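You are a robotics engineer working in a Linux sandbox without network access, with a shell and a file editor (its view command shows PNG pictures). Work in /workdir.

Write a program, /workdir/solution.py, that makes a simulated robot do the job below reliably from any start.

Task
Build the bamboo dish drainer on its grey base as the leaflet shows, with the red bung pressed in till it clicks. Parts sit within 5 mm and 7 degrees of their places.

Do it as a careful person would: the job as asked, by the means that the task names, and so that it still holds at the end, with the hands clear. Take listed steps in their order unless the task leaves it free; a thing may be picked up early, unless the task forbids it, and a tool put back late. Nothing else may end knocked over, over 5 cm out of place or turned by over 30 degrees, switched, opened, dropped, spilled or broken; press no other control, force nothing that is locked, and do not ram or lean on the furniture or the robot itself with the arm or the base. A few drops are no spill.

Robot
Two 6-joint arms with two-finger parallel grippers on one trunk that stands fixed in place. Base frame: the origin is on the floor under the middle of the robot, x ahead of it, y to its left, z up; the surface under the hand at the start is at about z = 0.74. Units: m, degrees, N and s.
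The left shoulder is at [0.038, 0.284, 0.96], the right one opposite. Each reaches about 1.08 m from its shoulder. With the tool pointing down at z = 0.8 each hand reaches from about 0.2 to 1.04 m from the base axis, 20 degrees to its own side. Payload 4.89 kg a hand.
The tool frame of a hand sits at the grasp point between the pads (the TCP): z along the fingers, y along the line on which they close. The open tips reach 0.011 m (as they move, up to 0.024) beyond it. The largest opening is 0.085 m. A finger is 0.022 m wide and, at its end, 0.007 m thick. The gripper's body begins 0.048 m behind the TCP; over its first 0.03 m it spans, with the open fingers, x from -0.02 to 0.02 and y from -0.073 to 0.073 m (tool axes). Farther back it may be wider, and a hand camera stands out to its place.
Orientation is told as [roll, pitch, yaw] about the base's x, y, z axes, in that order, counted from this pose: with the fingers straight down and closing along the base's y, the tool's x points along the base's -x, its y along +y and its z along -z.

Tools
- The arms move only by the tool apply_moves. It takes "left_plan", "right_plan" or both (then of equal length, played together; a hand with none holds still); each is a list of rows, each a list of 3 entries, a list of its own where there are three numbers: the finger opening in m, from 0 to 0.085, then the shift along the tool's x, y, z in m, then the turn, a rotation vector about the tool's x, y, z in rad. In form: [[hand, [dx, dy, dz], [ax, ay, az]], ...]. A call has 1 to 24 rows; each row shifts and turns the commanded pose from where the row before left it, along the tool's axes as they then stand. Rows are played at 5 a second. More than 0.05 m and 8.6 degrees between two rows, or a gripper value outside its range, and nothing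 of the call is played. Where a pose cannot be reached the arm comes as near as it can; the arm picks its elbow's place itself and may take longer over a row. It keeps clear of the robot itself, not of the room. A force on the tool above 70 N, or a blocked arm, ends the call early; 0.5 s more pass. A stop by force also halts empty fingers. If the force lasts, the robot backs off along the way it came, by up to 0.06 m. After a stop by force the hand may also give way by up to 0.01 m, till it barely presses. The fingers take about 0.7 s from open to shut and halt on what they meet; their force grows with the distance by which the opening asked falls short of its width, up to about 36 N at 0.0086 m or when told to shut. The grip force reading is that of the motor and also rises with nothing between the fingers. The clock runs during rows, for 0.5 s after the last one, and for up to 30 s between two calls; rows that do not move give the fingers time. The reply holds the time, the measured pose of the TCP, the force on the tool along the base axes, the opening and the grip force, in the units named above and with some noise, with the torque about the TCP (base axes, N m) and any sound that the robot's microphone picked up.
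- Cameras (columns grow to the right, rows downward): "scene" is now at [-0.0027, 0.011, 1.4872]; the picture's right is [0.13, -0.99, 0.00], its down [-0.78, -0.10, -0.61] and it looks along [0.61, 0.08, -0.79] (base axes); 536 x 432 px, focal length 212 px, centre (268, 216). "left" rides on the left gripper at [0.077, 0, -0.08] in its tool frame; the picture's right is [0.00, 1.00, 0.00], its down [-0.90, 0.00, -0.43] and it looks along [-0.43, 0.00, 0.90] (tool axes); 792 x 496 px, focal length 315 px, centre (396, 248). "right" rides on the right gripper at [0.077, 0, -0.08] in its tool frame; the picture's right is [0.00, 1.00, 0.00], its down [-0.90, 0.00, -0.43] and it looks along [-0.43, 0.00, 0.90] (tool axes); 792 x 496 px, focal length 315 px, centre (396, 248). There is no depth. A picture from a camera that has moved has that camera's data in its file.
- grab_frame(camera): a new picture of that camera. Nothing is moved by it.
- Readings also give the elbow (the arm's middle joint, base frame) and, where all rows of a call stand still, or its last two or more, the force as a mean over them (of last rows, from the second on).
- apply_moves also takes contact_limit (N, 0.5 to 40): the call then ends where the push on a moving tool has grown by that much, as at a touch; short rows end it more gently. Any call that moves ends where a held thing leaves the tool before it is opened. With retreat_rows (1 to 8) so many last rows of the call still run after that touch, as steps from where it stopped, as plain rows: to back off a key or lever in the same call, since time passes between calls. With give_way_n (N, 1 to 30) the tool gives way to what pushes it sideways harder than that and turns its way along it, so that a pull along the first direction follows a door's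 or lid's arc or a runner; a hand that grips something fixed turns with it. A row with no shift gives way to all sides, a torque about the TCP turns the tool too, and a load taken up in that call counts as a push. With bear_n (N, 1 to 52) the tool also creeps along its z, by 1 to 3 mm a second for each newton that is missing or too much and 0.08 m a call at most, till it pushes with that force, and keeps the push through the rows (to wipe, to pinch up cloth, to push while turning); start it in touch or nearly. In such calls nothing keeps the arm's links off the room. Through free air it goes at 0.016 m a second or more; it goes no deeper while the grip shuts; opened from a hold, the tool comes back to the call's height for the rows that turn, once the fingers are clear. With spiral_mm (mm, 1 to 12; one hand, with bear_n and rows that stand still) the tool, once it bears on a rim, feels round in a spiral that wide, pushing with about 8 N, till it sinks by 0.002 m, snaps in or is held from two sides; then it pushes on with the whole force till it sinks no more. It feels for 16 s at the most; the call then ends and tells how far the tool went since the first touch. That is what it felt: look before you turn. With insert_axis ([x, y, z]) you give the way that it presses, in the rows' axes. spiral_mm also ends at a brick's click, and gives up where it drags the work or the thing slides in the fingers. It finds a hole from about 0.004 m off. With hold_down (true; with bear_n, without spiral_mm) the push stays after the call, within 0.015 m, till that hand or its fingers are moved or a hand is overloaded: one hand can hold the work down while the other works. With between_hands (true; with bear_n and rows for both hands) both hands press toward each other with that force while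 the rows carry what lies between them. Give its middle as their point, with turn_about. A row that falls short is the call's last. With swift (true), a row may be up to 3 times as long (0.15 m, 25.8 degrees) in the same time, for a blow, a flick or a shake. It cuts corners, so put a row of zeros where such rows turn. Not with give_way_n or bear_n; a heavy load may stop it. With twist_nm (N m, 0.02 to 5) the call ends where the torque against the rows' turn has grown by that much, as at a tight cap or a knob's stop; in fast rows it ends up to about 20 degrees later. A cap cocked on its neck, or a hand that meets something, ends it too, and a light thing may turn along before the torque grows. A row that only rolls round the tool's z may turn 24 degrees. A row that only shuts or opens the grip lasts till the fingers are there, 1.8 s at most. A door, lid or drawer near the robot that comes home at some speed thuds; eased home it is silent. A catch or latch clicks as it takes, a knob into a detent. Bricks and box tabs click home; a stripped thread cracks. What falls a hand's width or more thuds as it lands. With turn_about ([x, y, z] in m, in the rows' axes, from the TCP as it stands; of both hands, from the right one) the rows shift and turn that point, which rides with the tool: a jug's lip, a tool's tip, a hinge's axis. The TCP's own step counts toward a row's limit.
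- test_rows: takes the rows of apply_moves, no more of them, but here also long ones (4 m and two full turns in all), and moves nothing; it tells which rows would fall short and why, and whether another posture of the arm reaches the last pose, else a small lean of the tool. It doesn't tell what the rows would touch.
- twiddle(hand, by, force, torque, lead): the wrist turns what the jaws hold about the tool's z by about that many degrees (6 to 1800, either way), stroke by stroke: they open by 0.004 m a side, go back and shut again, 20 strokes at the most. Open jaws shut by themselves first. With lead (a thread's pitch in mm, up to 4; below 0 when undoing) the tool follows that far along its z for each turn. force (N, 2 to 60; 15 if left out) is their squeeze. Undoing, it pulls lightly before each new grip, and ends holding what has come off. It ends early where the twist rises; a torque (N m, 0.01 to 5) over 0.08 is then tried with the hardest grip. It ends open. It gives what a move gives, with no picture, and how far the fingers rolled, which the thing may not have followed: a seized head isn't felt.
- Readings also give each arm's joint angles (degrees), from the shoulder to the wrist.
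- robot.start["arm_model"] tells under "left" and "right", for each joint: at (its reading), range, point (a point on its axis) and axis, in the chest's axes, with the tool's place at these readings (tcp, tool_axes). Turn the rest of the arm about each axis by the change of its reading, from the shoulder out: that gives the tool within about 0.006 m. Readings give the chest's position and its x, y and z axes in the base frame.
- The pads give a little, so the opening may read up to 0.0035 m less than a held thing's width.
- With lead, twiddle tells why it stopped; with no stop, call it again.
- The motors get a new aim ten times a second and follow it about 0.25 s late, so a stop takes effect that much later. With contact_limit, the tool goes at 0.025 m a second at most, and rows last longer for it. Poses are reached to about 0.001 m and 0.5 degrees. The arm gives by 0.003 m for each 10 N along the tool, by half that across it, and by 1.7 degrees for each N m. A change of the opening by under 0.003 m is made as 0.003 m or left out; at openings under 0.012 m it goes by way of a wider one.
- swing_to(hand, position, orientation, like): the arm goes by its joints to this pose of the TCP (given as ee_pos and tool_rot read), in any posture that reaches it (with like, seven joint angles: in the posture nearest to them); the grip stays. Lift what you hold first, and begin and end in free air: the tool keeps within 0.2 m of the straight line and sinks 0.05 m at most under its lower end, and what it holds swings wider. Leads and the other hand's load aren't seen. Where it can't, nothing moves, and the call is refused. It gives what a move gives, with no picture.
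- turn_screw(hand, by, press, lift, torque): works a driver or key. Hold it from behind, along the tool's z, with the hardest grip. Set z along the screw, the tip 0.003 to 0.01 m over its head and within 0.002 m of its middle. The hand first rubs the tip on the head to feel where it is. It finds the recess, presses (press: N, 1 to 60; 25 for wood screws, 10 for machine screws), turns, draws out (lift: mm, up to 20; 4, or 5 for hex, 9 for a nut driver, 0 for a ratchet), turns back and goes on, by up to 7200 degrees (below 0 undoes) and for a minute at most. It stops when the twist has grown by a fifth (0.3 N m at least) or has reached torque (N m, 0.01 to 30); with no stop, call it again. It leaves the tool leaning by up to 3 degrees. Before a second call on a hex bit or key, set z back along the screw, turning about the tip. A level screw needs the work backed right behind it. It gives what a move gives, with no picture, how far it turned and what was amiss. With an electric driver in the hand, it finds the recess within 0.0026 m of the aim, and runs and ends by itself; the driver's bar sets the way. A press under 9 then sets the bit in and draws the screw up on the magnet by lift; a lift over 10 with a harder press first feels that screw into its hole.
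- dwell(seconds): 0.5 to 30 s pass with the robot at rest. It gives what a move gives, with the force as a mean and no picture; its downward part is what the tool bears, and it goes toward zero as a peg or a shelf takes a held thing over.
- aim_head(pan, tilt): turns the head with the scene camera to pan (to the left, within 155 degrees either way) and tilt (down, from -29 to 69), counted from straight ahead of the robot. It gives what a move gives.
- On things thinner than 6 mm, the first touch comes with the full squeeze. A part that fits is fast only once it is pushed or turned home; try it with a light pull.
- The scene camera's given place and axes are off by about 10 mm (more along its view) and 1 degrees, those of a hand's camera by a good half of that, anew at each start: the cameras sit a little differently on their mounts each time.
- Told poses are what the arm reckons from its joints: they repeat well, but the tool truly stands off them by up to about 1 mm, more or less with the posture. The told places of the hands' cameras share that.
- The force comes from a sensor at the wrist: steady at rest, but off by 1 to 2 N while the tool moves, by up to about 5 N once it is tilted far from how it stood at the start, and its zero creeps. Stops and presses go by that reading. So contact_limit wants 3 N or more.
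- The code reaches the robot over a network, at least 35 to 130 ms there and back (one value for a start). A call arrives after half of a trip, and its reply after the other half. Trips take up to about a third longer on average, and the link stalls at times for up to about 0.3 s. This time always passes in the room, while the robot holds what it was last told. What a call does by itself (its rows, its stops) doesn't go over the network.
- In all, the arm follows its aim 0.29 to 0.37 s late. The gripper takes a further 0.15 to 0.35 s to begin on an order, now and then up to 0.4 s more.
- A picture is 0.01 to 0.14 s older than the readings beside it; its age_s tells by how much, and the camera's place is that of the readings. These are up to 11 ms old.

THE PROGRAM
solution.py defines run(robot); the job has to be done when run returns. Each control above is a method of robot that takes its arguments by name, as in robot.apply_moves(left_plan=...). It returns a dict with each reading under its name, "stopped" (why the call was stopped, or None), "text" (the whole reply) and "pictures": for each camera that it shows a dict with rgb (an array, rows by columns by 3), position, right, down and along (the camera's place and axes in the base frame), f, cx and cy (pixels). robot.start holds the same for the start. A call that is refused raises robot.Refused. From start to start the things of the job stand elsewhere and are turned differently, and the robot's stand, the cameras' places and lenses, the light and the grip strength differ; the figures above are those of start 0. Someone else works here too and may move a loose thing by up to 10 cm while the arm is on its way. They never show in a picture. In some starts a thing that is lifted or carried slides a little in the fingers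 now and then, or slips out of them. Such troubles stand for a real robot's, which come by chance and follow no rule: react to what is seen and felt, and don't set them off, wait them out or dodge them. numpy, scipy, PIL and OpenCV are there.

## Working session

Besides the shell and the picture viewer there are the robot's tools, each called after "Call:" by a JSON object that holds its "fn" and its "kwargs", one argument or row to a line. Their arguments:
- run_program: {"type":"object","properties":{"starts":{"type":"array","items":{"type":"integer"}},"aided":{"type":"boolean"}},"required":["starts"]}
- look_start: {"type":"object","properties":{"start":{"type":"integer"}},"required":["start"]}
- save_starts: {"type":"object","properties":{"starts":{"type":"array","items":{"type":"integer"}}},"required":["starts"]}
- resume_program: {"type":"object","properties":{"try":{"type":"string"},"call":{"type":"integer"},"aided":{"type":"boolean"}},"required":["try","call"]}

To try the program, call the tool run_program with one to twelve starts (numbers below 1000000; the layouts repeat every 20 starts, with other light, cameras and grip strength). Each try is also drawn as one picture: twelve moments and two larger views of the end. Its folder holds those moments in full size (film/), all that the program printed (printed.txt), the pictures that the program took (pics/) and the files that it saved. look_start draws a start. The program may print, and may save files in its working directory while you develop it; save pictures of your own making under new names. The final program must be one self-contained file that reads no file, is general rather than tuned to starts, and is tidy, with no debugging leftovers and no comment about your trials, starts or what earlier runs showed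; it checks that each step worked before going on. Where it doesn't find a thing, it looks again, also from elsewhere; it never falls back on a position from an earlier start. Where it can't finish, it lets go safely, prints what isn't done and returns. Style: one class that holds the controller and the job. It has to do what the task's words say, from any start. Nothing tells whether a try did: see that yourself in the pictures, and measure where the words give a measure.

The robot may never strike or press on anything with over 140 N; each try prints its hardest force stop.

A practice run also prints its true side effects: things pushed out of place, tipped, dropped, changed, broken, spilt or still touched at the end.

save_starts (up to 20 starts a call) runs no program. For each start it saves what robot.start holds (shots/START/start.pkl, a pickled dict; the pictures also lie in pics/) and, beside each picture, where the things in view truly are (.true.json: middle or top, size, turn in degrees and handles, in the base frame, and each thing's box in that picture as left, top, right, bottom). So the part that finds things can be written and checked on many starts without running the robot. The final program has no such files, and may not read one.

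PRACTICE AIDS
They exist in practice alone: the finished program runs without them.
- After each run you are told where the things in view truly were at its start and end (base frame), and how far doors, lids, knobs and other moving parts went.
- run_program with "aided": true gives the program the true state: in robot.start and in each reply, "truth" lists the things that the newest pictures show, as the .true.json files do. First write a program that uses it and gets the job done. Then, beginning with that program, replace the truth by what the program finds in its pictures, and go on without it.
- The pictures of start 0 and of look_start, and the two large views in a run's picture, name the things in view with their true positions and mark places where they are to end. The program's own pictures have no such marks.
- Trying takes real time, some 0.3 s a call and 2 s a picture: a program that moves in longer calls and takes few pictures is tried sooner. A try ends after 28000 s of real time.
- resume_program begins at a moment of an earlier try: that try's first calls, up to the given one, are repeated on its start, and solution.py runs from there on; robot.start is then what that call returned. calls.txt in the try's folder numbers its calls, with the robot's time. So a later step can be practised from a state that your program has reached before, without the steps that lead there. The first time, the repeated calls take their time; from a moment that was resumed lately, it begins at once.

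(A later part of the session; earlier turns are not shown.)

```bash
cd /workdir && cat src/f_plan.py src/g_work.py; for f in tools/z_dev.py tools/z_full.py tools/mk.sh tools/ed.py tools/lib.py tools/dbg.sh tools/ov.py; do echo "### $f"; cat $f; done
```

```text
    # ------------------------------------------------------------ planning

    def occupant(self, place):
        """The thing that sits in a place, if any."""
        for thing in self.things:
            if thing.shape is place.shape:
                offset = pose_offset(thing.pose, thing.shape.aligned(self.tray.pose @ place.pose, thing.pose))
                if (np.linalg.norm(offset[:3]) < 4.5 * MM and abs(offset[2]) < 3 * MM
                        and np.linalg.norm(offset[3:]) < 6 * DEG):
                    return thing
        return None

    def seat(self, place):
        """Where a part has to go to fit the notches or the hole that take it, as they stand now."""
        pose = self.tray.pose @ place.pose
        if place.shape not in JOINTS:
            return pose
        carrier, joints = JOINTS[place.shape]
        carriers = [self.occupant(other) for other in PLACES if other.shape is carrier]
        if not all(carriers):
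            raise Mishap(f"a {carrier.name} is out of its place")
        points = np.vstack([carry_points(thing.pose, joints) for thing in carriers])
        points[:, 2] = pose[2, 3]
        across = abs((points - pose[:3, 3]) @ pose[:3, :3]) * (place.shape is not RAIL, 1, 0)
        points = points[across.max(1) < 0.012]
        way = unit(points[-1] - points[0]) if len(points) > 1 else pose[:3, 0]
        return make_pose(turn_between(pose[:3, 0], way * np.sign(way @ pose[:3, 0])) @ pose[:3, :3], points.mean(0))

    def stances(self, hand, poses, options):
        """For each grip of a thing in each pose: the tool's pose, and how awkward that is for the arm.

        The cost is infinite where the arm can't take that pose or rise from it.
        """
        tools = np.reshape(poses, (-1, 4, 4)) @ np.array([grip.tool for grip in options])[:, None]
        costs = np.full(tools.shape[:2], np.inf)
        for grip, row, cost in zip(options, tools, costs):
            lean = angle_between(row[:, :3, 2], -EZ)
            lowest = (row[:, 2, :3] @ hand_hull(grip.width).corners.T).min(1) + row[:, 2, 3]
            keep = (lean < 68 * DEG) & (lowest > self.bench[2, 3] + MM)
            here, above = arm_posture(hand, row[keep]), arm_posture(hand, shifted(row[keep], 0.12 * EZ))
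            room = self.arm_room(here.balls)
            strain = ((lean[keep] / (28 * DEG)) ** 2 + (here.roll / (130 * DEG)) ** 4
                      + np.maximum(above.span - 0.76, 0) / 0.02 + np.maximum(0.025 - room, 0) / 0.006)
            cost[keep] = np.where(here.possible & above.possible & (room > 0.006), strain, np.inf)
        return tools, costs + self.whim * RANDOM.random(costs.shape)

    def crowding(self, hand, tool, width, points):
        """What it costs to stand so near other things, and the best opening there."""
        shut = self.hand_room(tool, hand_hull(width), points)
        best = np.inf, FULL_OPEN
        if shut < MM or self.arm_room(arm_posture(hand, tool).balls, points) < 0.006:
            return best
        for rank, margin in enumerate(MARGINS):
            opening = round(width + 2 * margin, 4)
            room = min(shut, self.hand_room(tool, hand_hull(opening), points))
            if room > MM and 0.7 * rank < best[0]:
                best = min(best, (0.7 * rank + 4 * max(1 - room / 0.007, 0) ** 2, opening))
        return best

    def plan(self, hand, thing, goals, options, goal_costs=0):
        """The easiest of the grips in options for bringing a thing to one of the goal poses, or None.

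        Stances are checked for room only once they are the easiest ones left.
        """
        if thing.shape.is_round and thing is not self.held:
            thing.pose = thing.pose @ make_pose(turn(np.arctan2(thing.pose[2, 1], thing.pose[2, 0]) * EZ))
        starts = [thing.pose] if thing is self.held else thing.pose @ thing.shape.twins
        if thing is not self.held:
            options = list(itertools.compress(options, self.stances(hand, starts, options)[1].min(1) < np.inf))
        if not options:
            return None
        points = self.obstacles(thing)
        tools, costs = zip(*(self.stances(hand, poses, options) for poses in (starts, goals)))
        costs[0][:] = 0 if thing is self.held else costs[0] + [[grip.cost] for grip in options]
        costs[1][:] += goal_costs
        near = [points[cKDTree(np.array(poses)[:, :2, 3]).query(points[:, :2])[0] < 0.3] for poses in (starts, goals)]
        totals, openings, best = costs[0].min(1) + costs[1].min(1), {}, SimpleNamespace(cost=np.inf)
        while totals.min() < best.cost - len(openings) / 500 and len(openings) < 6000:
            row = totals.argmin()
            columns = [cost[row].argmin() for cost in costs]
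            for end, column in enumerate(columns):
                if (end, row, column) not in openings and (end or thing is not self.held):
                    cost, openings[end, row, column] = self.crowding(
                        hand, tools[end][row, column], options[row].width, near[end])
                    costs[end][row, column] += cost
                    if cost == np.inf:
                        break
            totals[row] = costs[0][row].min() + costs[1][row].min()
            cost = costs[0][row, columns[0]] + costs[1][row, columns[1]]
            if cost < best.cost:
                best = SimpleNamespace(
                    cost=cost, hand=hand, thing=thing, grip=options[row], twin=thing.shape.twins[columns[0]],
                    goal=goals[columns[1]], choice=columns[1], place=None,
                    openings=[openings.get((end, row, columns[end])) for end in (0, 1)])
        return best if best.cost < np.inf else None

    def easiest(self, things, goals, options, goal_costs=0):
        """The first plan for one of the things that is easy, or else the easiest, or None."""
        plans = []
        for thing in things:
            for hand in [self.hand] if self.held else self.hands_for(thing.centre):
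                plan = self.plan(hand, thing, goals, options, goal_costs)
                if plan:
                    plan.cost += hand != self.hand
                    plans.append(plan)
                    if plan.cost < 2.5:
                        return plan
        return min(plans, key=lambda plan: plan.cost, default=None)

    def clearings(self, thing, rest):
        """Spots well away from all else where a thing could rest so, as poses on the ground, and their costs.

        A rail can also be laid across the feet, which leaves room for a finger under it.
        """
        shape, (x, y) = thing.shape, np.mgrid[AREA_X[0]:AREA_X[1]:42j, AREA_Y[0]:AREA_Y[1]:120j]
        grid = carry_points(self.bench, np.dstack([x, y, 0 * x]))
        spots = grid[1:-1, 1:-1].reshape(-1, 3)
        spots[:, 2] = self.level(spots)
        edges = [carry_points(t.pose, t.shape.edges[0]) if t.shape in FLAT else t.points()
                 for t in self.things if t is not thing]
        tree = cKDTree(np.vstack(edges + [grid[0], grid[-1], grid[:, 0], grid[:, -1]])[:, :2])
        footprint = np.linspace(shape.low, shape.high, 9) * (EZ if shape.is_round else EX) @ rest.T
        aside = spots[:, 1] - self.tray.centre[1]
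        found = []
        for rot in turn(np.outer(np.arange(0, 360, 15) * DEG, EZ)):
            room = tree.query((spots[:, None] + footprint @ rot.T)[..., :2])[0].min(1) - shape.high[1]
            cost = np.maximum(0.045 - room, 0) / 0.012 + 2 * abs(aside) + np.where(room < 0.008, np.inf, 0)
            for zone in (aside < -0.2, abs(aside) <= 0.2, aside > 0.2):
                spot = np.flatnonzero(zone)[cost[zone].argmin()]
                found.append((make_pose(rot, spots[spot]), cost[spot]))
        if shape is RAIL and all(self.occupant(place) for place in PLACES if place.shape is FOOT):
            found += [(pose, 2) for pose in self.tray.pose @ ACROSS_FEET @ RAIL.twins]
        return map(np.array, zip(*found))

    def outlook(self, shape, poses):
        """How awkward it will be to set a part in from each of these poses."""
        place = next(place for place in self.open_places() + PLACES if place.shape is shape)
        options, best = firm_grips(shape), 20 + 8 * angle_between(poses[:, :3, 2], EZ)
        for hand in HANDS:
            taking = self.stances(hand, poses[:, None] @ shape.twins, options)[1].reshape(len(options), len(poses), -1)
            setting = self.stances(hand, self.tray.pose @ place.pose @ shape.twins, options)[1]
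            best = np.minimum(best, (taking.min(2).T + setting.min(1) + [grip.cost for grip in options]).min(1))
        return best

    def plan_staging(self, thing, options):
        """A plan that puts a thing down so that it is as easy as can be to set in from there, or None.

        It may be let go some degrees askew or some mm high, and then rights itself.
        """
        shape, found = thing.shape, []
        for rest in shape.rests[shape in (PEG, POST):]:
            grounds, costs = self.clearings(thing, rest)
            resting = grounds @ shape.on_ground(rest)
            costs = costs + self.outlook(shape, resting)
            for (tilt, drop), flip in itertools.product(SLACKS, (np.eye(4), make_pose(turn(np.pi * EZ)))):
                pose = shifted(shape.on_ground(turn(tilt * DEG * shape.tipping_axis) @ rest), drop * MM * EZ)
                if abs(tilt) < 15 or rest is shape.rests[0]:
                    found.append((grounds @ pose @ flip, costs + (abs(tilt) / 10 + drop / 4) ** 2, resting))
        goals, costs, resting = (np.concatenate(column) for column in zip(*found))
        plan = self.easiest([thing], goals, options, costs)
        if plan:
            plan.resting = resting[plan.choice]
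        return plan

    def plan_filling(self, place):
        """A plan that sets a part into the place, or else one that brings a part nearer to that."""
        shape, seated = place.shape, [self.occupant(other) for other in PLACES]
        loose = sorted((t for t in self.things if t.shape is shape and t not in seated), key=lambda t: t.centre[0])
        loose = [thing for thing in loose if self.on_tray(thing)] or loose
        if not loose:
            raise Mishap(f"no {shape.name} is to be found")
        plan = self.easiest(loose, self.seat(place) @ shape.twins, firm_grips(shape))
        if plan:
            plan.place = place
            return plan
        for thing in loose:
            plan = self.plan_staging(thing, grips(shape))
            if plan:
                return plan
        self.leads.append(loose[0].centre)
        raise Mishap(f"there is no way to grip a {shape.name}")

    def plan_riddance(self, place):
        """A plan that sets the held thing into the place, or else one that puts it down."""
        held = self.held
        options = [SimpleNamespace(tool=invert(held.pose), width=held.grip.width, cost=0)]
        if place and place.shape is held.shape and held.grip.firm:
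            plan = self.easiest([held], self.seat(place) @ held.shape.twins, options)
            if plan:
                plan.place = place
                return plan
        plan = self.plan_staging(held, options)
        if not plan:
            raise Mishap(f"there is nowhere to put the {held.shape.name}")
        return plan

    # ------------------------------------------------------------ picking and placing

    def above(self, tool, thing):
        """The tool's pose, drawn back till the fingers are clear of the thing."""
        rise = thing.points()[:, 2].max() - tool[2, 3] + 0.04
        return shifted(tool, np.clip(rise, 0.03, 0.12) * way_out(tool))

    def pick(self, plan):
        thing, grip = plan.thing, plan.grip
        self.use(plan.hand)
        self.openings[self.hand] = plan.openings[0]
        self.travel(self.above(thing.pose @ plan.twin @ grip.tool, thing))
        self.review([self.look()], [thing])
        if thing not in self.things:
            raise Mishap(f"the {thing.shape.name} is no longer where it was")
        tool = thing.pose @ plan.twin @ grip.tool
        self.glide([self.above(tool, thing), tool], contact_limit=6)
        self.set_opening(0)
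        if not -3.5 * MM < self.gap - grip.width < 2.5 * MM:
            self.leads.append(thing.centre)
            self.set_opening(plan.openings[0])
            raise Mishap(f"the fingers have missed the {thing.shape.name}")
        self.things.remove(thing)
        miss = carry_points(invert(self.tool()), tool[:3, 3]) * (1, 0, 1)
        self.held, thing.grip, thing.pose = thing, grip, shifted(invert(grip.tool), miss)
        self.glide([shifted(self.aim, 0.02 * EZ)], contact_limit=15)

    def check_grip(self, view):
        """Measures how the held thing sits in the fingers."""
        held, looks = self.held, [(view, view.hand_boxes, view.tool)]
        fit = fit_pose(held.shape, held.pose, looks, GRIPPED)
        if fit.share < 0.85 or fit.support < 0.55:
            slid = seek_pose(held.shape, held.pose, looks, SLID, 6000)
            fit = slid if slid.share > fit.share + (0.02 if slid.support > fit.support + 0.3 else 0.06) else fit
        DBG.append(("grip", held.shape.name, fit.share, fit.support, fit.count, pose_offset(fit.pose, held.pose)))
        if fit.share > 0.4:
            held.pose = fit.pose

    def tool_for(self, goal):
        """The pose of the tool, near its present one, that puts the held thing at the goal."""
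        return self.held.shape.aligned(goal, self.aim @ self.held.pose) @ invert(self.held.pose)

    def press(self, seated, force, way=(), beyond=4 * MM):
        """Follows the way, then pushes straight down with about that force at most.

        Returns how far the tool stays above the pose seated.
        """
        start = way[-1] if way else self.aim
        drop = start[2, 3] - seated[2, 3] + beyond
        stroke = [shifted(start, -share ** 1.5 * drop * EZ) for share in np.arange(1, 13) / 12]
        self.move([*way, *stroke], contact_limit=force)
        DBG.append(("press", force, pose_offset(self.tool(), seated), self.readings[self.hand + "_force"], self.readings.get("heard", ""), self.readings["stopped"]))
        return self.tool()[2, 3] - seated[2, 3]

    def tap_in(self, place, chances, doubt):
        """Presses the held part down where the way in is likeliest; tells whether it came to bear at home.

        chances, one for each of OFFSETS, fall around a miss and rise on the side to which a rim's
        chamfer pushes. The rim may be higher than thought by doubt.
        """
        seated, unloaded = self.tool_for(self.seat(place)), self.force
        offset = OFFSETS[(CATCH @ chances).argmax()]
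        start = shifted(seated, offset + (place.depth + 2.5 * MM + doubt) * EZ)
        DBG.append(("aim", offset))
        height = self.press(seated, 7, [shifted(start, (self.aim - start)[2, 3] * EZ), start, start])
        if HOME < height < place.depth + MM + doubt:
            height = self.press(seated, 10)
        if place.shape is BUNG:
            if height < place.depth - 0.3 * MM + doubt and not self.clicked:
                height = self.press(seated, 32, beyond=0.011)
            if self.clicked or height < 0:
                return True
        elif abs(height) < HOME:
            return True
        miss, push = (OFFSETS - (self.tool() - seated)[:3, 3])[:, :2], (self.force - unloaded)[:2]
        if np.linalg.norm(push) > 1.8 and height < place.depth + MM:
            chances *= np.exp(np.clip(miss @ unit(push) / (0.6 * MM), -2, 1))
        else:
            chances *= 1 - 0.8 * np.exp(-(np.linalg.norm(miss, axis=1) / (0.75 * MM)) ** 4)
        return False

    def line_up(self, place):
        """Measures the held part and its seat, and again from over the seat if that is further off than thought."""
        for _ in range(3):
            view = self.look()
            self.check_grip(view)
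            carrier = JOINTS.get(place.shape, [None])[0]
            near = self.things_near(self.seat(place)[:3, 3], 0.11 if place.shape is RAIL else 0.03)
            self.review([view], [self.tray] + [thing for thing in near if thing.shape is carrier])
            if self.leads:
                raise Mishap(f"things have moved around the place of the {place.name}")
            seated = self.tool_for(self.seat(place))
            offset = pose_offset(seated, view.tool)
            if np.linalg.norm(offset[:2]) < 3 * MM and np.linalg.norm(offset[3:]) < 2 * DEG:
                return
            self.glide([shifted(seated, max(-offset[2], place.depth + 0.015) * EZ)], rest=2, step=0.01)

    def set_in(self, plan):
        """Sets the held part into its place, measuring anew from another height after each miss."""
        place, chances = plan.place, 1 / (1 + dot(OFFSETS, OFFSETS) / (1.3 * MM) ** 2) ** 2
        self.travel(shifted(plan.goal @ invert(self.held.pose), (place.depth + HOVERS[0]) * EZ))
        for attempt, hover in enumerate(HOVERS[1:]):
            self.line_up(place)
            if self.tap_in(place, chances, attempt * 0.3 * MM):
                self.let_go(plan.openings[1], self.seat(place))
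                if not self.occupant(place):
                    raise Mishap(f"the {place.name} doesn't sit in its place")
                return
            rise = (self.tool_for(self.seat(place)) - self.aim)[2, 3] + place.depth + hover
            self.glide([shifted(self.aim, max(rise, 0.005) * EZ)], rest=2, step=0.006)
        self.leads.append(self.seat(place)[:3, 3])
        raise Mishap(f"the {place.name} doesn't go in")

    def set_down(self, plan):
        """Puts the held thing down at a clearing."""
        self.travel(shifted(plan.goal @ invert(self.held.pose), 0.025 * EZ))
        self.check_grip(self.look())
        tool = self.tool_for(plan.goal)
        self.press(tool, 3, [shifted(tool, 0.006 * EZ)], beyond=MM)
        self.let_go(plan.openings[1], plan.resting)

    def let_go(self, opening, expected):
        """Opens the fingers, draws the hand back and looks where the thing has come to rest."""
        thing, self.held = self.held, None
        thing.pose = thing.shape.aligned(expected, self.tool() @ thing.pose)
        self.things.append(thing)
        if self.aim[2, 3] < self.tool()[2, 3] - 2 * MM:
            self.move([self.tool()])
        self.set_opening(opening)
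        self.glide([self.above(self.aim, thing)], rest=2, step=0.012)
        self.review([self.look()], [thing])

    # ------------------------------------------------------------ the whole job

    def fill(self, place, anew):
        """Takes one step toward filling a place. A held thing is put down if it isn't for there, or if anew."""
        if self.held:
            plan = self.plan_riddance(None if anew else place)
        else:
            plan = self.plan_filling(place)
        DBG.append(("plan", plan))
        if not self.held:
            self.pick(plan)
        (self.set_in if plan.place else self.set_down)(plan)

    def back_off(self):
        """Draws the hand back from where something went amiss."""
        with contextlib.suppress(Mishap, self.robot.Refused):
            self.move([shifted(self.aim, 0.05 * way_out(self.aim))], rest=2, step=0.012)
            if self.held:
                self.check_grip(self.look())

    def attempt(self, step, *arguments):
        """Takes a step and tells whether it worked; if not, it says why and backs off."""
        try:
            step(*arguments)
        except (Mishap, self.robot.Refused) as mishap:
            print("Trouble:", mishap)
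            DBG.append(("TROUBLE", str(mishap)))
            self.back_off()
            return False
        return True

    def open_places(self):
        return [place for place in PLACES if not self.occupant(place)]

    def assemble(self):
        """Fills the places in their order, till a last look finds them all filled or one has had all its tries."""
        tries, worked = collections.Counter(), False
        while max(tries.values(), default=0) < MOST_TRIES:
            if self.leads or not worked:
                self.attempt(self.find_everything)
            place = next(iter(self.open_places()), None)
            name = place.name if place else "last look"
            self.whim = tries[name]
            tries[name] += 1
            if place:
                worked = self.attempt(self.fill, place, tries[name] % 3 == 0)
            else:
                worked = self.attempt(self.survey, self.tray.centre, 0.4)
                if worked and not self.open_places():
                    return

    def lower_and_open(self):
        """Lets the held thing go on whatever is right below it."""
        self.move([shifted(self.aim, (self.bench - self.aim)[2, 3] * EZ)], contact_limit=4)
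        if self.held:
            self.let_go(self.gap + 0.008, self.tool() @ self.held.pose)

    def withdraw(self):
        """Puts down what is still held, and takes both hands clear."""
        if self.held:
            self.attempt(self.fill, None, True)
        if self.held:
            self.attempt(self.lower_and_open)
        for hand in HANDS if self.hand == "left" else HANDS[::-1]:
            self.hand = hand
            self.attempt(self.park)

    def build(self):
        for self.whim in range(4):
            if self.attempt(self.find_tray) and self.attempt(self.calibrate_cameras):
                self.assemble()
                break
        if self.tray:
            self.withdraw()
        undone = ", ".join(place.name for place in self.open_places())
        print(f"Not in place: {undone}." if undone else "The drainer is built.")
### tools/z_dev.py


# ---- development wrapper
import pickle, time, traceback
np.set_printoptions(precision=2, suppress=True, linewidth=200)
class Recorder:
    def __init__(s, r):
        s._r = r; s.start = r.start; s.Refused = r.Refused; s.f = open('log.pkl', 'wb'); s.n = 0; s.dump('start', {}, r.start)
    def dump(s, name, kw, rep):
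        rep = dict(rep); rep['pictures'] = {k: dict(p, rgb=cv2.imencode('.png', np.asarray(p['rgb']))[1]) for k, p in rep.get('pictures', {}).items()}
        pickle.dump((name, kw, rep), s.f); s.f.flush()
    def __getattr__(s, name):
        def call(**kw):
            rep = getattr(s._r, name)(**kw); s.n += 1; s.dump(name, kw, dict(rep, snap=snapshot(s.job)) if name == 'grab_frame' else rep); return rep
        return call
def md(d): return np.r_[d[:3]*1000, d[3:]/DEG]
def show(job):
    for t in job.things: print('  ', t.shape.name, t.centre*1000, 'axis', t.pose[:3, 2], 'yaw %.1f' % (heading(t.pose)/DEG))
def snapshot(job):
    return dict(things=[(t.shape.name, t.pose.copy()) for t in job.things], held=(job.held.shape.name, job.held.pose.copy()) if job.held else None,
                mounts={h: m.copy() for h, m in job.mounts.items()}, told=job.told, bench=job.bench, hand=job.hand)
### tools/z_full.py
def fmt(x):
    if isinstance(x, np.ndarray) and x.shape == (6,): return str(md(x))
    if isinstance(x, np.ndarray) and x.shape == (3,): return str(x*1000)
    if isinstance(x, np.ndarray) and x.shape == (4, 4): return str(x[:3, 3]*1000) + str(x[:3, 2])
    if isinstance(x, float): return '%.2f' % x
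    if isinstance(x, SimpleNamespace) and hasattr(x, 'grip'):
        t0 = x.thing.pose @ x.twin @ x.grip.tool if x.thing is not DBG.job.held else DBG.job.aim; t1 = x.goal @ x.grip.tool
        f = lambda t: 'lean %2.0f roll %4.0f' % (angle_between(t[:3, 2], -EZ)/DEG, arm_posture(x.hand, t).roll/DEG)
        return '%s %s %s c%.1f w%.0f open %s at %s | %s | %s' % (x.place.name if x.place else 'STAGE ' + x.thing.shape.name, x.hand, '', x.cost, x.grip.width*1000, [round((o or 0)*1000) for o in x.openings], x.thing.centre*1000, f(t0), f(t1))
    return str(x)
class Log(list):
    def append(s, x):
        s.f.write('%4d %6.1f %s\n' % (s.r.n, s.job.readings['time_s'], ' '.join(map(fmt, x)))); s.f.flush()
def run(robot):
    global DBG
    r = Recorder(robot); r.job = job = DrainerBuilder(r)
    DBG = Log(); DBG.f = open('dbg.txt', 'w'); DBG.r = r; DBG.job = job
    try: job.build()
    except Exception: traceback.print_exc()
    print('calls', r.n, 't', job.readings['time_s'])
    pickle.dump(([(t.shape.name, t.pose) for t in job.things], job.mounts, job.bench), open('state.pkl', 'wb'))
### tools/mk.sh
#!/bin/bash
cd /workdir; cat src/[a-y]_*.py "$@" > solution.py; python3 -c "import ast;ast.parse(open('solution.py').read())"; wc -l solution.py
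### tools/ed.py
A,B,C,D,E,F,G=['/workdir/src/'+x for x in ('a_core.py','b_things.py','c_hand.py','d_sight.py','e_job.py','f_plan.py','g_work.py')]
def sub(f,a,b,n=1):
    s=open(f).read(); assert s.count(a)>=1,(f,a); assert n==0 or s.count(a)==1,('many',a); open(f,'w').write(s.replace(a,b))
def between(f,a,b,new):
    s=open(f).read(); i=s.index(a); j=s.index(b,i) if b else len(s); open(f,'w').write(s[:i]+new+s[j:])
### tools/lib.py
import glob,pickle,sys,time,json,os
_src=''.join(open(f).read() for f in sorted(glob.glob('/workdir/src/[a-y]_*.py')))
open('/tmp/_sol.py','w').write(_src)
exec(compile(_src,'/tmp/_sol.py','exec'))
np.set_printoptions(precision=2,suppress=True,linewidth=200)
def campose(p): return make_pose(Rotation.from_matrix(np.c_[p['right'],p['down'],p['along']]).as_matrix(),p['position'])
def toolof(st,h): return make_pose(Rotation.from_euler('xyz',st[h+'_tool_rot'],degrees=True).as_matrix()@TOOL_DOWN,st[h+'_ee_pos'])
def md(d): return np.r_[d[:3]*1000,d[3:]/DEG]
def draw(v,items,s=2,crop=True,pad=12):
    """items: (shape,pose,boxes,carrier)"""
    S=[(Sighting(sh,p,v,b,c),p) for sh,p,b,c in items]; S=[x for x in S if len(x[0].points)]
    lo,hi=np.array([0,0]),np.array(v.rgb.shape[1::-1])
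    if crop and S:
        uv=np.vstack([v.project(carry_points(g.carrier@p,g.points)) for g,p in S]); lo=np.maximum(uv.min(0)-pad,0).astype(int); hi=(uv.max(0)+pad).astype(int)
    im=cv2.resize(np.clip(255*(v.rgb[lo[1]:hi[1],lo[0]:hi[0],::-1]/255)**.8,0,255).astype('u1'),None,fx=s,fy=s,interpolation=cv2.INTER_CUBIC)
    for g,p in S:
        m,w,_,_=g.measure(p,1.5)
        for q,mi,wi in zip(v.project(carry_points(g.carrier@p,g.points)),m,w):
            c=(255,0,0) if wi<.3 else (0,255,0) if abs(mi)<.8 else (0,0,255)
            x,y=((q-lo+.5)*s-.5).round().astype(int); k=2 if s>1.5 else 1; im[max(y,0):y+k,max(x,0):x+k]=c
    return np.ascontiguousarray(im[::-1,::-1] if v.hand else im)
def tile(ims,W=1600):
    rows=[];cur=[];w=0
    for im in ims:
        im=im[:,:W]
        if w+im.shape[1]>W: rows.append(cur);cur=[];w=0
        cur.append(im);w+=im.shape[1]
    rows.append(cur); out=[]
    for r in rows:
        h=max(i.shape[0] for i in r); x=np.hstack([np.pad(i,((0,h-i.shape[0]),(0,0),(0,0))) for i in r]); out.append(np.pad(x,((0,0),(0,W-x.shape[1]),(0,0))))
    return np.vstack(out)
def label(im,t): cv2.putText(im,str(t),(2,14),0,.5,(0,255,255),2); return im
def readlog(d):
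    out=[]
    with open(d+'/log.pkl','rb') as f:
        while True:
            try: out.append(pickle.load(f))
            except Exception: break
    return out
def decode(rep):
    rep=dict(rep); rep['pictures']={k:dict(p,rgb=cv2.imdecode(p['rgb'],1)) for k,p in rep.get('pictures',{}).items()}; return rep
class Done(Exception): pass
class Replay:
    class Refused(Exception): pass
    def __init__(s,d): s.log=readlog(d); s.start=decode(s.log[0][2]); s.n=0
    def __getattr__(s,name):
        def call(**kw):
            s.n+=1
            if s.n>=len(s.log): raise Done()
            if s.log[s.n][0]!=name: raise Done('diverged %d %s %s'%(s.n,name,s.log[s.n][0]))
            return decode(s.log[s.n][2])
        return call
def show(job):
    for t in job.things: print('  ', t.shape.name, t.centre*1000, 'axis', t.pose[:3, 2], 'yaw %.1f' % (heading(t.pose)/DEG))
SHAPES={s.name:s for s in STOCK}
def jobat(L,n):
    """the job's state just before the picture of call n, and that view"""
    rep=decode(L[n][2]); sn=rep['snap']; m=n
    while 'time_s' not in L[m][2] or L[m][0]=='grab_frame': m-=1
    job=DrainerBuilder(SimpleNamespace(start=decode(L[0][2]))); job.readings=L[m][2]
    job.mounts,job.told,job.bench,job.hand=sn['mounts'],sn['told'],sn['bench'],sn['hand']
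    job.aims={h:job.tool(h) for h in HANDS}
    job.things=[Thing(SHAPES[a],p.copy()) for a,p in sn['things']]; job.tray=job.things[0]
    job.held=Thing(SHAPES[sn['held'][0]],sn['held'][1].copy()) if sn['held'] else None
    job.robot=SimpleNamespace(grab_frame=lambda camera: rep)
    return job,job.look()
### tools/dbg.sh
#!/bin/bash
# usage: dbg.sh run from to
awk -v a=${2:-0} -v b=${3:-99999} '$1>=a && $1<=b' /workdir/runs/$1/dbg.txt | sed -e 's/stopped in row \([0-9]*\).*changed by.*/STOP\1/' -e 's/  */ /g' -e 's/\[ /[/g' | cut -c1-170
### tools/ov.py
# ov.py run:call ... : overlay of the held thing, or of the last thing let go
exec(open('/workdir/tools/lib.py').read())
ims=[]; LL={}
for a in sys.argv[1:]:
    r,n=a.split(':'); r=r.replace('s','_start'); L=LL.setdefault(r,None) or readlog('runs/'+r); LL[r]=L; job,v=jobat(L,int(n))
    if job.held: t=job.held; lk=[(v,v.hand_boxes,v.tool)]; f=fit_pose(t.shape,t.pose,lk,GRIPPED); it=[(t.shape,f.pose,v.hand_boxes,v.tool)]
    else: t=job.things[-1]; lk=job.looks([v],t); f=fit_pose(t.shape,t.pose,lk,SETTLED*freedom(t.shape),job.at_rest(t)); it=[(t.shape,f.pose,lk[0][1],np.eye(4))]
    im=draw(v,it,s=3,pad=25); k=min(1,520/im.shape[0],500/im.shape[1])
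    ims.append(label(np.ascontiguousarray(cv2.resize(im,None,fx=k,fy=k,interpolation=cv2.INTER_AREA)),a[1:]+' %.2f'%f.support))
cv2.imwrite('v/b.png',tile(ims,1600))
```

```bash
cd /workdir && ls runs | tail -12 && tools/dbg.sh 012_start10 0 9999 | grep -n "plan\|TROUBLE" | head -40
```

```text
011_start17
011_start6
011_start7
011_start9
012_start10
012_start11
012_start13
012_start15
012_start16
012_start18
012_start3
012_start8
22: 28 73.6 plan bung right c1.2 w14 open [28, 28] at [481.08 -228.31 756.27] | lean 0 roll 3 | lean 0 roll 7
31: 42 108.8 plan foot 1 left c1.0 w18 open [32, 32] at [518.36 301.54 759.77] | lean 0 roll 8 | lean 0 roll 10
38: 54 133.4 plan foot 2 left c0.0 w18 open [32, 32] at [530.04 368.6 759.77] | lean 0 roll -10 | lean 0 roll 28
45: 65 153.4 plan far rail left c0.1 w20 open [34, 34] at [549.81 472.7 760.77] | lean 0 roll -22 | lean 0 roll -72
53: 76 179.2 plan near rail left c0.1 w20 open [34, 34] at [550.01 420.78 760.77] | lean 0 roll -16 | lean 0 roll -69
96: 110 245.8 TROUBLE the near rail doesn't go in
103: 118 256.8 plan near rail left c0.1 w20 open [0, 34] at [-0.81 0.06 26.26] | lean 5 roll 76 | lean 1 roll -70
140: 145 313.2 TROUBLE the near rail doesn't go in
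147: 153 324.1 plan STAGE rail left c2.3 w20 open [0, 34] at [-0.79 0.04 26.21] | lean 5 roll 63 | lean 1 roll -60
151: 159 340.1 plan near rail left c1.3 w20 open [34, 34] at [404.18 64.01 752.12] | lean 0 roll -60 | lean 0 roll -69
191: 193 407.1 TROUBLE the near rail doesn't go in
198: 201 418.1 plan near rail left c1.1 w20 open [0, 34] at [-1.03 0.01 22.21] | lean 5 roll 94 | lean 1 roll 111
204: 207 429.1 plan far peg 1 right c1.0 w12 open [26, 26] at [521.9 -195.73 798.07] | lean 0 roll -2 | lean 0 roll -7
212: 219 454.6 plan far peg 2 right c0.0 w12 open [26, 26] at [523.58 -245.88 798.07] | lean 0 roll -1 | lean 0 roll 10
221: 232 479.6 plan far peg 3 right c0.0 w12 open [26, 26] at [525.45 -295.93 798.07] | lean 0 roll 4 | lean 0 roll 12
230: 245 505.6 plan far peg 4 right c0.0 w12 open [26, 26] at [527.44 -346.01 798.07] | lean 0 roll -4 | lean 0 roll 14
238: 256 528.9 plan far peg 5 right c0.0 w12 open [26, 26] at [569.89 -194.01 798.07] | lean 0 roll -1 | lean 0 roll 16
246: 267 549.1 plan near peg 1 right c0.0 w12 open [26, 26] at [571.67 -244.06 798.07] | lean 0 roll -4 | lean 0 roll 4
254: 279 571.3 plan near peg 2 right c0.0 w12 open [26, 26] at [573.55 -294.19 798.07] | lean 0 roll -1 | lean 0 roll 21
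262: 290 593.5 plan near peg 3 right c0.0 w12 open [26, 26] at [575.63 -344.4 798.07] | lean 0 roll 6 | lean 0 roll 23
270: 302 617.7 plan near peg 4 right c0.0 w12 open [26, 26] at [619.77 -242.38 798.07] | lean 0 roll 34 | lean 0 roll 10
278: 314 641.8 plan near peg 5 right c0.0 w12 open [26, 26] at [621.8 -292.43 798.07] | lean 0 roll -40 | lean 0 roll 13
287: 327 669.1 plan far post right c0.0 w17 open [31, 31] at [617.9 -192.43 822.77] | lean 0 roll 6 | lean 0 roll 4
295: 339 690.7 plan near post right c0.0 w17 open [31, 31] at [623.76 -342.67 822.77] | lean 0 roll -1 | lean 0 roll 0
303: 351 712.7 plan cup right c0.0 w56 open [70, 70] at [409.06 -296.29 795.77] | lean 0 roll -5 | lean 0 roll -5
```

```bash
cd /workdir && tools/dbg.sh 012_start10 0 210 | cut -c1-150
```

```text
 21 41.5 mat 0.89 758 [549.74 394.5 739.79][-0. 0. 1.] left
 21 41.5 rail 0.94 1461 [549.81 472.7 761.24][0. -0.03 1. ] left
 21 41.5 rail 0.97 1340 [550.01 420.78 760.97][0. -0.01 1. ] left
 21 41.5 foot 0.97 734 [518.36 301.54 758.72][-0. -0. 1.] left
 21 41.5 foot 0.98 714 [530.04 368.6 759.42][-0. -0.01 1. ] left
 28 73.6 review base 0.90 0.87 2499 [-1.31 0.8 -0. 0. -0. 0.04]
 28 73.6 rack 0.82 2017 [514.66 -271.34 739.75][-0. -0. 1.] right
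 28 73.6 peg 1.00 290 [525.45 -295.93 799.44][-0. -0.01 1. ] right
 28 73.6 peg 1.00 289 [571.67 -244.06 799.68][-0. -0.01 1. ] right
 28 73.6 peg 1.00 289 [573.55 -294.19 798.82][-0. -0.01 1. ] right
 28 73.6 peg 1.00 288 [569.89 -194.01 799.36][-0. -0.01 1. ] right
 28 73.6 peg 1.00 285 [523.58 -245.88 798.66][0. -0.01 1. ] right
 28 73.6 peg 0.99 286 [527.44 -346.01 798.43][-0. -0. 1.] right
 28 73.6 post 0.95 313 [623.76 -342.67 822.26][-0. -0. 1.] right
 28 73.6 peg 0.98 289 [619.77 -242.38 799.41][-0. -0.01 1. ] right
 28 73.6 peg 0.98 288 [621.8 -292.43 798.62][-0. -0.01 1. ] right
 28 73.6 peg 0.98 286 [575.63 -344.4 798.02][-0. -0. 1.] right
 28 73.6 post 0.94 315 [617.9 -192.43 823.01][0. -0.01 1. ] right
 28 73.6 peg 1.00 270 [521.9 -195.73 798.43][-0. -0.01 1. ] right
 28 73.6 bung 0.91 449 [481.08 -228.31 754.98][-0.01 -0.02 1. ] right
 28 73.6 cup 0.87 489 [409.06 -296.29 793.71][-0. 0.01 1. ] right
 28 73.6 plan bung right c1.2 w14 open [28, 28] at [481.08 -228.31 756.27] | lean 0 roll 3 | lean 0 roll 7
 30 87.7 review bung 0.77 0.53 153 [0.29 -1.02 0.14 0.52 -0.33 0. ]
 35 96.5 grip bung 0.97 0.96 75 [-0.1 0.02 0.52 0.02 0.49 -0. ]
 35 96.5 review base 0.83 0.76 559 [0.86 -1.07 0. -0. 0. 0.09]
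 35 96.5 aim [0. 0. 0.]
 36 99.5 press 7 [0.05 -0.09 8.81 -0.22 -0.01 -0.2 ] [-3.1, 0.2, 2.6] STOP8
 37 101.7 press 10 [-0.35 0.21 7.21 -0.27 0.08 -0.2 ] [-0.2, 0.3, 1.7] STOP8
 38 104.8 press 32 [0.45 0.01 -1.49 -0.17 -0.1 -0.2 ] [-5.1, -3.2, 25.4] snap None
 42 108.8 review bung 0.78 0.62 120 [0.38 0.21 0.61 -0.25 0.11 -0. ]
 42 108.8 plan foot 1 left c1.0 w18 open [32, 32] at [518.36 301.54 759.77] | lean 0 roll 8 | lean 0 roll 10
 45 119.0 review foot 1.00 0.98 250 [-0.26 -1.01 -0.04 0.01 -0.02 0.04]
 50 125.8 grip foot 0.95 0.85 181 [0.35 0.01 0.03 0.01 -0.02 0.02]
 50 125.8 review base 0.79 0.67 410 [0.58 0.24 -0. 0. 0. -0.22]
 50 125.8 aim [0. 0. 0.]
 51 130.3 press 7 [0.46 -0.01 -0.57 -0.12 -0.11 0.38] [0.9, 0.7, 0.5] STOP15
 54 133.4 review foot 0.95 0.90 250 [0.12 -0.02 -0.66 -0.19 0.14 0.42]
 54 133.4 plan foot 2 left c0.0 w18 open [32, 32] at [530.04 368.6 759.77] | lean 0 roll -10 | lean 0 roll 28
 56 136.7 review foot 1.00 1.00 250 [-0.31 -0.94 -0.05 0.03 0.07 0.06]
 61 145.8 grip foot 0.93 0.69 179 [-0.22 0.01 -0. -0.01 -0.17 -0.07]
 61 145.8 review base 0.89 0.80 520 [-0.1 -0.07 -0. -0. 0. 0.05]
 61 145.8 aim [0. 0. 0.]
 62 150.3 press 7 [0.41 0.34 0.31 -0.2 0.04 -0.08] [0.2, 0.4, 0.8] STOP15
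 65 153.4 review foot 0.96 0.87 250 [0.02 0.35 0.08 -0.22 0.1 -0.09]
 65 153.4 plan far rail left c0.1 w20 open [34, 34] at [549.81 472.7 760.77] | lean 0 roll -22 | lean 0 roll -72
 67 161.6 review rail 1.00 1.00 349 [-0.27 -1. 0.06 0.01 0.22 -0.04]
 72 171.5 grip rail 1.00 1.00 239 [-0.74 0.02 0.45 0. -0.19 -0.07]
 72 171.5 review base 0.70 0.04 395 [-0.07 -0.29 -0. -0. -0. 0.09]
 72 171.5 review foot 0.86 0.73 53 [0.63 1.22 -0.25 -0.02 -0.19 -0.09]
 72 171.5 aim [0. 0. 0.]
 73 176.1 press 7 [0.32 -0.57 -0.43 0.11 -0.09 0.03] [0.3, 0.9, 1.0] STOP15
 76 179.2 review rail 1.00 1.00 347 [0.09 0.61 -0.39 0.26 0.01 0.1 ]
 76 179.2 plan near rail left c0.1 w20 open [34, 34] at [550.01 420.78 760.77] | lean 0 roll -16 | lean 0 roll -69
 78 184.1 review rail 1.00 1.00 348 [-0.48 -1.12 0.03 0.01 0.23 0.01]
 83 193.9 grip rail 1.00 1.00 243 [-0.78 0.04 3.22 -0. -0.35 -0.05]
 83 193.9 review base 0.79 0.37 398 [-0.44 2.04 -0. -0. 0. -0.13]
 83 193.9 aim [0. 0. 0.]
 84 197.3 press 7 [-0.11 -0.23 9.79 0.05 0.11 0.23] [0.4, 0.7, 1.1] STOP11
 85 199.5 press 10 [0.09 -0.33 9.79 -0.05 0.11 0.23] [0.4, 0.9, 1.4] STOP8
 87 202.2 grip rail 1.00 1.00 243 [-0.37 -0. 0.53 -0.01 -0.2 -0.01]
 87 202.2 review base 0.84 0.51 424 [0.04 -0.3 -0. -0. -0. 0.01]
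 87 202.2 review foot 1.00 1.00 84 [-0.71 -1.93 0.16 0.05 0.13 -0.19]
 87 202.2 aim [0. 0.5 0. ]
 88 206.7 press 7 [0.01 -0.01 9.05 -0.25 -0.1 -0.07] [0.2, 1.0, 1.1] STOP12
 89 208.9 press 10 [0.01 -0.31 8.85 -0.15 0. -0.07] [0.2, 0.2, 0.6] STOP8
 91 210.6 grip rail 1.00 0.98 243 [0.09 0. -0.14 -0.01 0.1 0.01]
 91 210.6 review base 0.74 0.64 387 [-0.16 0.61 -0. -0. 0. -0.02]
 91 210.6 aim [0. 0.75 0. ]
 92 213.9 press 7 [0.16 1.01 9.39 -0.05 -0.1 -0.06] [0.8, 1.0, 0.3] STOP12
 93 216.1 press 10 [0.26 0.91 9.39 -0.05 -0.1 -0.06] [0.8, 1.2, 0.9] STOP8
 95 218.4 grip rail 1.00 0.98 243 [-0.04 0.01 0.06 -0. -0.07 -0.03]
 95 218.4 review base 0.84 0.76 407 [0.27 1.37 -0. -0. 0. -0.01]
 95 218.4 review foot 1.00 1.00 98 [-0.42 -1.84 -0.18 0.01 -0.09 -0.08]
 95 218.4 aim [-0.75 0.25 0. ]
 96 222.3 press 7 [-0.6 0.51 9.23 -0.12 -0.11 -0.14] [0.2, 0.7, 0.9] STOP12
 97 224.5 press 10 [-0.5 0.31 9.23 -0.12 -0.11 -0.14] [0.4, 0.8, 1.0] STOP8
 99 226.4 grip rail 1.00 1.00 243 [0.03 0.01 -0.05 -0.01 0.01 0. ]
 99 226.4 review base 0.82 0.79 393 [-0.26 0.31 -0. -0. 0. -0. ]
 99 226.4 review foot 0.98 0.97 56 [-0.37 -0.17 0.09 -0.03 0.03 -0.02]
 99 226.4 aim [1. 0. 0.]
 100 228.4 press 7 [0.65 -0. 16.58 -0.1 -0.11 -0.24] [0.9, 0.1, -1.2] STOP4
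 102 231.0 grip rail 1.00 1.00 243 [-0.11 -0.02 0.14 -0.01 -0.11 -0.01]
 102 231.0 review base 0.85 0.82 422 [0.04 -0.03 -0. -0. 0. 0.04]
 102 231.0 review foot 0.98 0.97 96 [0.25 -0.16 -0.03 0.01 -0.04 0.04]
 102 231.0 aim [-1. -0.75 0. ]
 103 234.9 press 7 [-1.22 -1.9 13.74 0.48 -0.12 0.19] [0.6, -0.3, 0.9] STOP9
 105 236.4 grip rail 1.00 1.00 243 [0.17 0.02 -0.21 0.01 1.52 -0.01]
 105 236.4 review base 0.76 0.71 374 [-0.03 0.17 -0. 0. 0. -0.02]
 105 236.4 review foot 1.00 1.00 42 [0.12 0.19 0.02 -0.02 0.02 -0.14]
 107 237.9 grip rail 1.00 1.00 245 [0.06 0.01 -0.06 0.01 0.08 -0.01]
 107 237.9 review base 0.73 0.61 383 [-0.12 -0.25 -0. -0. 0. 0.02]
 107 237.9 review foot 0.98 0.94 41 [0.1 0.17 -0.14 0. 0.04 -0.04]
 107 237.9 aim [-1. -0.5 0. ]
 108 241.3 press 7 [-0.73 -0.87 9.44 -0.32 -0.31 -0.11] [1.1, 0.5, 0.5] STOP12
 109 243.5 press 10 [-0.53 -1.27 9.44 -0.22 0.09 -0.12] [0.8, 1.1, 1.1] STOP8
 110 245.8 TROUBLE the near rail doesn't go in
 112 248.0 grip rail 0.99 0.89 245 [-0.13 -0.02 0.17 0. -0.01 -0. ]
 118 256.8 review base 0.93 0.87 2200 [0.72 -2.93 0. 0. -0. 0.15]
 118 256.8 review bung 0.84 0.77 243 [-0.29 -0.25 -0.37 -0.06 -0.25 0. ]
 118 256.8 review foot 0.87 0.72 404 [-0.32 2.84 0.28 -0. -0. -0.06]
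 118 256.8 review foot 0.95 0.89 464 [-0.88 -0.14 -0.56 0.01 -0.05 -0.17]
 118 256.8 review rail 0.96 0.92 1002 [-1.58 -1.04 0.68 -0.23 -0.07 0.14]
 118 256.8 plan near rail left c0.1 w20 open [0, 34] at [-0.81 0.06 26.26] | lean 5 roll 76 | lean 1 roll -70
 120 263.0 grip rail 1.00 1.00 245 [0.14 0.01 -0.15 0. 0.13 0.02]
 120 263.0 review base 0.77 0.39 402 [-0.78 1.17 -0. -0. 0. -0.11]
 120 263.0 aim [0. 0. 0.]
 121 266.6 press 7 [0.43 -0.47 9.32 -0.2 -0.1 0.09] [0.6, 0.5, 1.1] STOP12
 122 268.8 press 10 [0.53 -0.57 9.32 -0.2 -0.1 0.09] [0.6, 0.6, 1.5] STOP8
 124 271.5 grip rail 1.00 0.98 245 [-0.1 -0.02 0.14 0. -0.07 0.02]
 124 271.5 review base 0.83 0.80 425 [0.21 1.55 0. 0. -0. -0.03]
 124 271.5 review foot 0.75 0.34 71 [-0.18 -2.38 0.03 0.02 0.05 -0.32]
 124 271.5 aim [-0.25 0.25 0. ]
 125 276.1 press 7 [0.07 0.76 9.18 -0.27 -0.1 0.06] [0.4, 0.6, 0.6] STOP12
 126 278.1 press 10 [0.17 0.66 9.18 -0.27 -0.1 0.06] [0.3, 0.7, 1.1] STOP8
 128 279.9 grip rail 1.00 1.00 245 [0.13 0.01 -0.2 0.01 0.15 0.01]
 128 279.9 review base 0.74 0.72 381 [-0.05 0.23 -0. 0. 0. -0.03]
 128 279.9 aim [-0.5 -0.25 0. ]
 129 283.2 press 7 [0.11 -0.33 9.48 -0.12 0.1 0.08] [0.6, 0.4, 1.2] STOP12
 130 285.4 press 10 [0.01 -0.43 9.48 -0.12 -0.1 0.08] [0.6, 0.2, 0.7] STOP8
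 132 287.7 grip rail 1.00 1.00 245 [-0.04 -0.01 0.06 0. -0.02 -0.01]
 132 287.7 review base 0.82 0.78 400 [0.11 -0.03 -0. -0. 0. 0.03]
 132 287.7 review foot 1.00 1.00 83 [0.18 -1. -0.22 0.01 0.03 0.45]
 132 287.7 aim [-0.75 0. 0. ]
 133 291.7 press 7 [-0.48 -0.04 9.52 -0.13 -0.29 0.02] [1.0, 0.0, 0.2] STOP12
 134 293.9 press 10 [-0.38 -0.24 9.42 -0.03 -0.09 0.01] [0.8, 0.4, 0.5] STOP8
 136 295.8 grip rail 0.99 0.97 245 [0.04 0. -0.1 0. -0.06 0. ]
 136 295.8 review base 0.76 0.61 397 [-0.25 0.02 -0. -0. 0. -0. ]
 136 295.8 aim [-0.75 0.5 0. ]
 137 298.0 press 7 [-0.22 0.8 15.92 -0.1 -0.39 0.02] [1.6, 0.7, -0.9] STOP5
 139 300.6 grip rail 1.00 1.00 245 [-0.12 -0.01 0.16 0. -0.08 -0.01]
 139 300.6 review base 0.84 0.58 426 [0.07 0.42 -0. -0. -0. 0.01]
 139 300.6 review foot 1.00 1.00 82 [-0.13 -0.38 0.14 -0.01 -0.03 -0.05]
 139 300.6 aim [1.25 0.25 0. ]
 140 305.1 press 7 [0.87 0.08 9.15 -0.08 0.01 -0.02] [0.5, 0.1, 0.9] STOP12
 141 307.2 press 10 [0.97 -0.02 9.15 -0.08 0.01 -0.02] [0.6, 0.0, 1.1] STOP8
 143 309.0 grip rail 1.00 1.00 245 [0.12 -0. -0.18 0. 0.01 0.05]
 143 309.0 review base 0.74 0.67 374 [0.03 0.02 -0. 0. 0. -0.01]
 143 309.0 aim [-1.25 0. 0. ]
 144 311.1 press 7 [-0.26 0.18 16.93 -0.07 -0.09 -0.06] [2.7, 0.5, 0.4] STOP6
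 145 313.2 TROUBLE the near rail doesn't go in
 147 315.4 grip rail 0.99 0.91 243 [-0.15 0. 0.22 -0. -0.19 -0.05]
 153 324.1 review base 0.89 0.85 2409 [0.45 -3.39 -0. 0. -0. 0.19]
 153 324.1 review bung 0.84 0.76 249 [-0.21 -0.18 0.03 0.25 -0.02 0. ]
 153 324.1 review foot 0.94 0.86 357 [0.14 3.3 -0.1 -0.05 0.03 -0. ]
 153 324.1 review foot 0.97 0.93 379 [-0.13 -0.61 0.01 -0.03 0.06 0.09]
 153 324.1 review rail 0.95 0.87 892 [0.07 -0.6 -0.22 -0.08 0.03 -0.06]
 153 324.1 plan STAGE rail left c2.3 w20 open [0, 34] at [-0.79 0.04 26.21] | lean 5 roll 63 | lean 1 roll -60
 155 333.0 grip rail 1.00 0.98 245 [0.07 0.01 -0.03 0. 0.04 0.01]
 156 337.0 press 3 [-0.2 -0.21 -0.34 -0.12 -0.09 0.07] [0.0, 0.4, 0.4] None
 159 340.1 review rail 1.00 1.00 354 [-0.27 0.82 -0.65 0.14 -0.01 0.15]
 159 340.1 plan near rail left c1.3 w20 open [34, 34] at [404.18 64.01 752.12] | lean 0 roll -60 | lean 0 roll -69
 161 341.9 review rail 1.00 1.00 345 [-0.24 0.23 0.03 -0.02 0. 0.02]
 166 349.8 grip rail 1.00 1.00 237 [-0.93 0.03 -0.08 0.01 -0.11 -0.06]
 166 349.8 review base 0.83 0.65 386 [-0.47 1.33 -0. 0. -0. -0.15]
 166 349.8 aim [0. 0. 0.]
 167 353.4 press 7 [0.26 -0.43 9.24 -0.11 0.12 0.01] [0.7, 0.2, 0.8] STOP11
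 168 355.6 press 10 [0.36 -0.43 9.24 -0.11 0.12 0.01] [0.6, 0.4, 1.1] STOP8
 170 358.3 grip rail 1.00 1.00 237 [-0.14 -0.01 0.19 0. -0.15 -0.01]
 170 358.3 review base 0.84 0.81 409 [0.41 1.61 0. 0. -0. 0. ]
 170 358.3 review foot 1.00 1.00 81 [-0.2 -2.91 -0.09 0.28 -0.27 0.03]
 170 358.3 aim [-0.25 0.25 0. ]
 171 362.8 press 7 [-0.15 0.44 9.15 -0.16 0.02 -0.04] [0.9, 0.6, 1.0] STOP11
 172 364.9 press 10 [0.05 0.24 9.15 -0.06 0.02 -0.04] [1.0, 0.5, 0.9] STOP8
 174 366.7 grip rail 1.00 1.00 237 [0.13 0.01 -0.2 -0. -0.01 0.02]
 174 366.7 review base 0.74 0.68 365 [-0.36 0.01 -0. 0. -0. -0.06]
 174 366.7 aim [-0.75 0. 0. ]
 175 369.8 press 7 [0.18 0.21 9.46 -0.08 -0.18 0. ] [1.0, 1.2, 1.0] STOP11
 176 372.0 press 10 [0.18 0.21 9.46 -0.08 -0.18 0. ] [1.1, 0.9, 0.4] STOP8
 178 374.3 grip rail 1.00 1.00 237 [-0.04 0. 0.03 -0. -0.08 -0.03]
 178 374.3 review base 0.85 0.80 391 [0.02 0.32 -0. 0. 0. 0.03]
 178 374.3 review foot 0.99 0.96 83 [0.08 -0.45 0.18 -0.23 0.23 0.01]
 178 374.3 aim [-0.75 -0.25 0. ]
 179 378.4 press 7 [-0.16 -0.46 9.32 -0.06 -0.08 0.02] [1.6, 0.6, 1.4] STOP12
 180 380.5 press 10 [-0.16 -0.56 9.32 -0.06 -0.08 0.02] [1.6, 0.6, 1.2] STOP8
 182 382.4 grip rail 1.00 1.00 237 [0.02 -0.01 -0.04 -0. -0.09 -0. ]
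 182 382.4 review base 0.83 0.79 377 [-0.11 -0. -0. 0. -0. 0.02]
 182 382.4 aim [-1. 0.25 0. ]
 183 385.9 press 7 [-0.15 0.01 9.46 -0.06 0.02 0.1 ] [4.0, -0.1, -1.2] STOP11
 184 388.1 press 10 [-0.15 -0.09 9.26 -0.16 0.02 0.1 ] [3.1, 1.0, 0.4] STOP8
 186 390.9 grip rail 1.00 1.00 237 [-0.1 -0.02 0.12 -0. -0.05 0. ]
 186 390.9 review base 0.84 0.81 415 [0.1 -0.4 -0. -0. 0. -0.04]
 186 390.9 review foot 1.00 1.00 81 [-0.03 0.4 -0.01 -0.02 0.03 0.04]
 186 390.9 aim [1. 0.5 0. ]
 187 395.3 press 7 [0.62 -0.08 9.14 -0.21 0.11 0.03] [-0.1, 0.3, 0.3] STOP11
 188 397.4 press 10 [0.72 -0.28 9.04 -0.11 0.01 0.03] [-0.1, 0.3, 1.4] STOP8
 190 399.4 grip rail 1.00 1.00 237 [0.14 0.01 -0.2 -0. 0.01 0.02]
 190 399.4 review base 0.69 0.58 372 [-0.45 0.22 -0. -0. 0. 0.02]
 190 399.4 aim [0.75 1. 0. ]
 191 402.6 press 7 [0.59 0.85 9.44 0. 0.01 -0.01] [0.6, 0.6, 0.5] STOP12
 192 404.8 press 10 [0.69 0.75 9.44 0. 0.01 -0.01] [0.7, 0.8, 0.9] STOP8
 193 407.1 TROUBLE the near rail doesn't go in
 195 409.2 grip rail 0.99 0.92 237 [-0.19 -0.01 0.24 -0. -0.21 -0.01]
 201 418.1 review base 0.95 0.87 2011 [1.24 -3.31 0. -0. -0. 0.11]
 201 418.1 review bung 0.81 0.63 175 [-0.29 0.23 0.16 -0.25 0.14 -0. ]
 201 418.1 review foot 0.95 0.86 423 [-0.04 3.06 -0.03 -0.01 -0.07 -0.04]
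 201 418.1 review foot 0.97 0.91 418 [-0.22 0.03 0.45 0.01 -0.04 -0.06]
 201 418.1 review rail 0.99 0.98 1020 [-0.03 -0.23 -0.02 0.14 -0.03 0.03]
 201 418.1 plan near rail left c1.1 w20 open [0, 34] at [-1.03 0.01 22.21] | lean 5 roll 94 | lean 1 roll 111
 203 421.4 grip rail 0.99 0.95 237 [0.21 0.05 -0.15 -0.01 0.06 -0.01]
 203 421.4 review base 0.80 0.43 387 [0.21 0.32 0. -0. -0. -0.08]
 203 421.4 aim [0. 0. 0.]
 204 426.1 press 7 [0.21 -0.03 -0.76 0.35 0.03 0.04] [0.0, 0.3, 0.2] STOP15
 207 429.1 review rail 1.00 1.00 348 [0.87 -0.08 -0.21 0.07 0.03 -0.01]
 207 429.1 plan far peg 1 right c1.0 w12 open [26, 26] at [521.9 -195.73 798.07] | lean 0 roll -2 | lean 0 roll -7
 210 437.5 review peg 0.97 0.90 96 [0.58 -1.2 0.09 0.13 0.45 -0. ]
```

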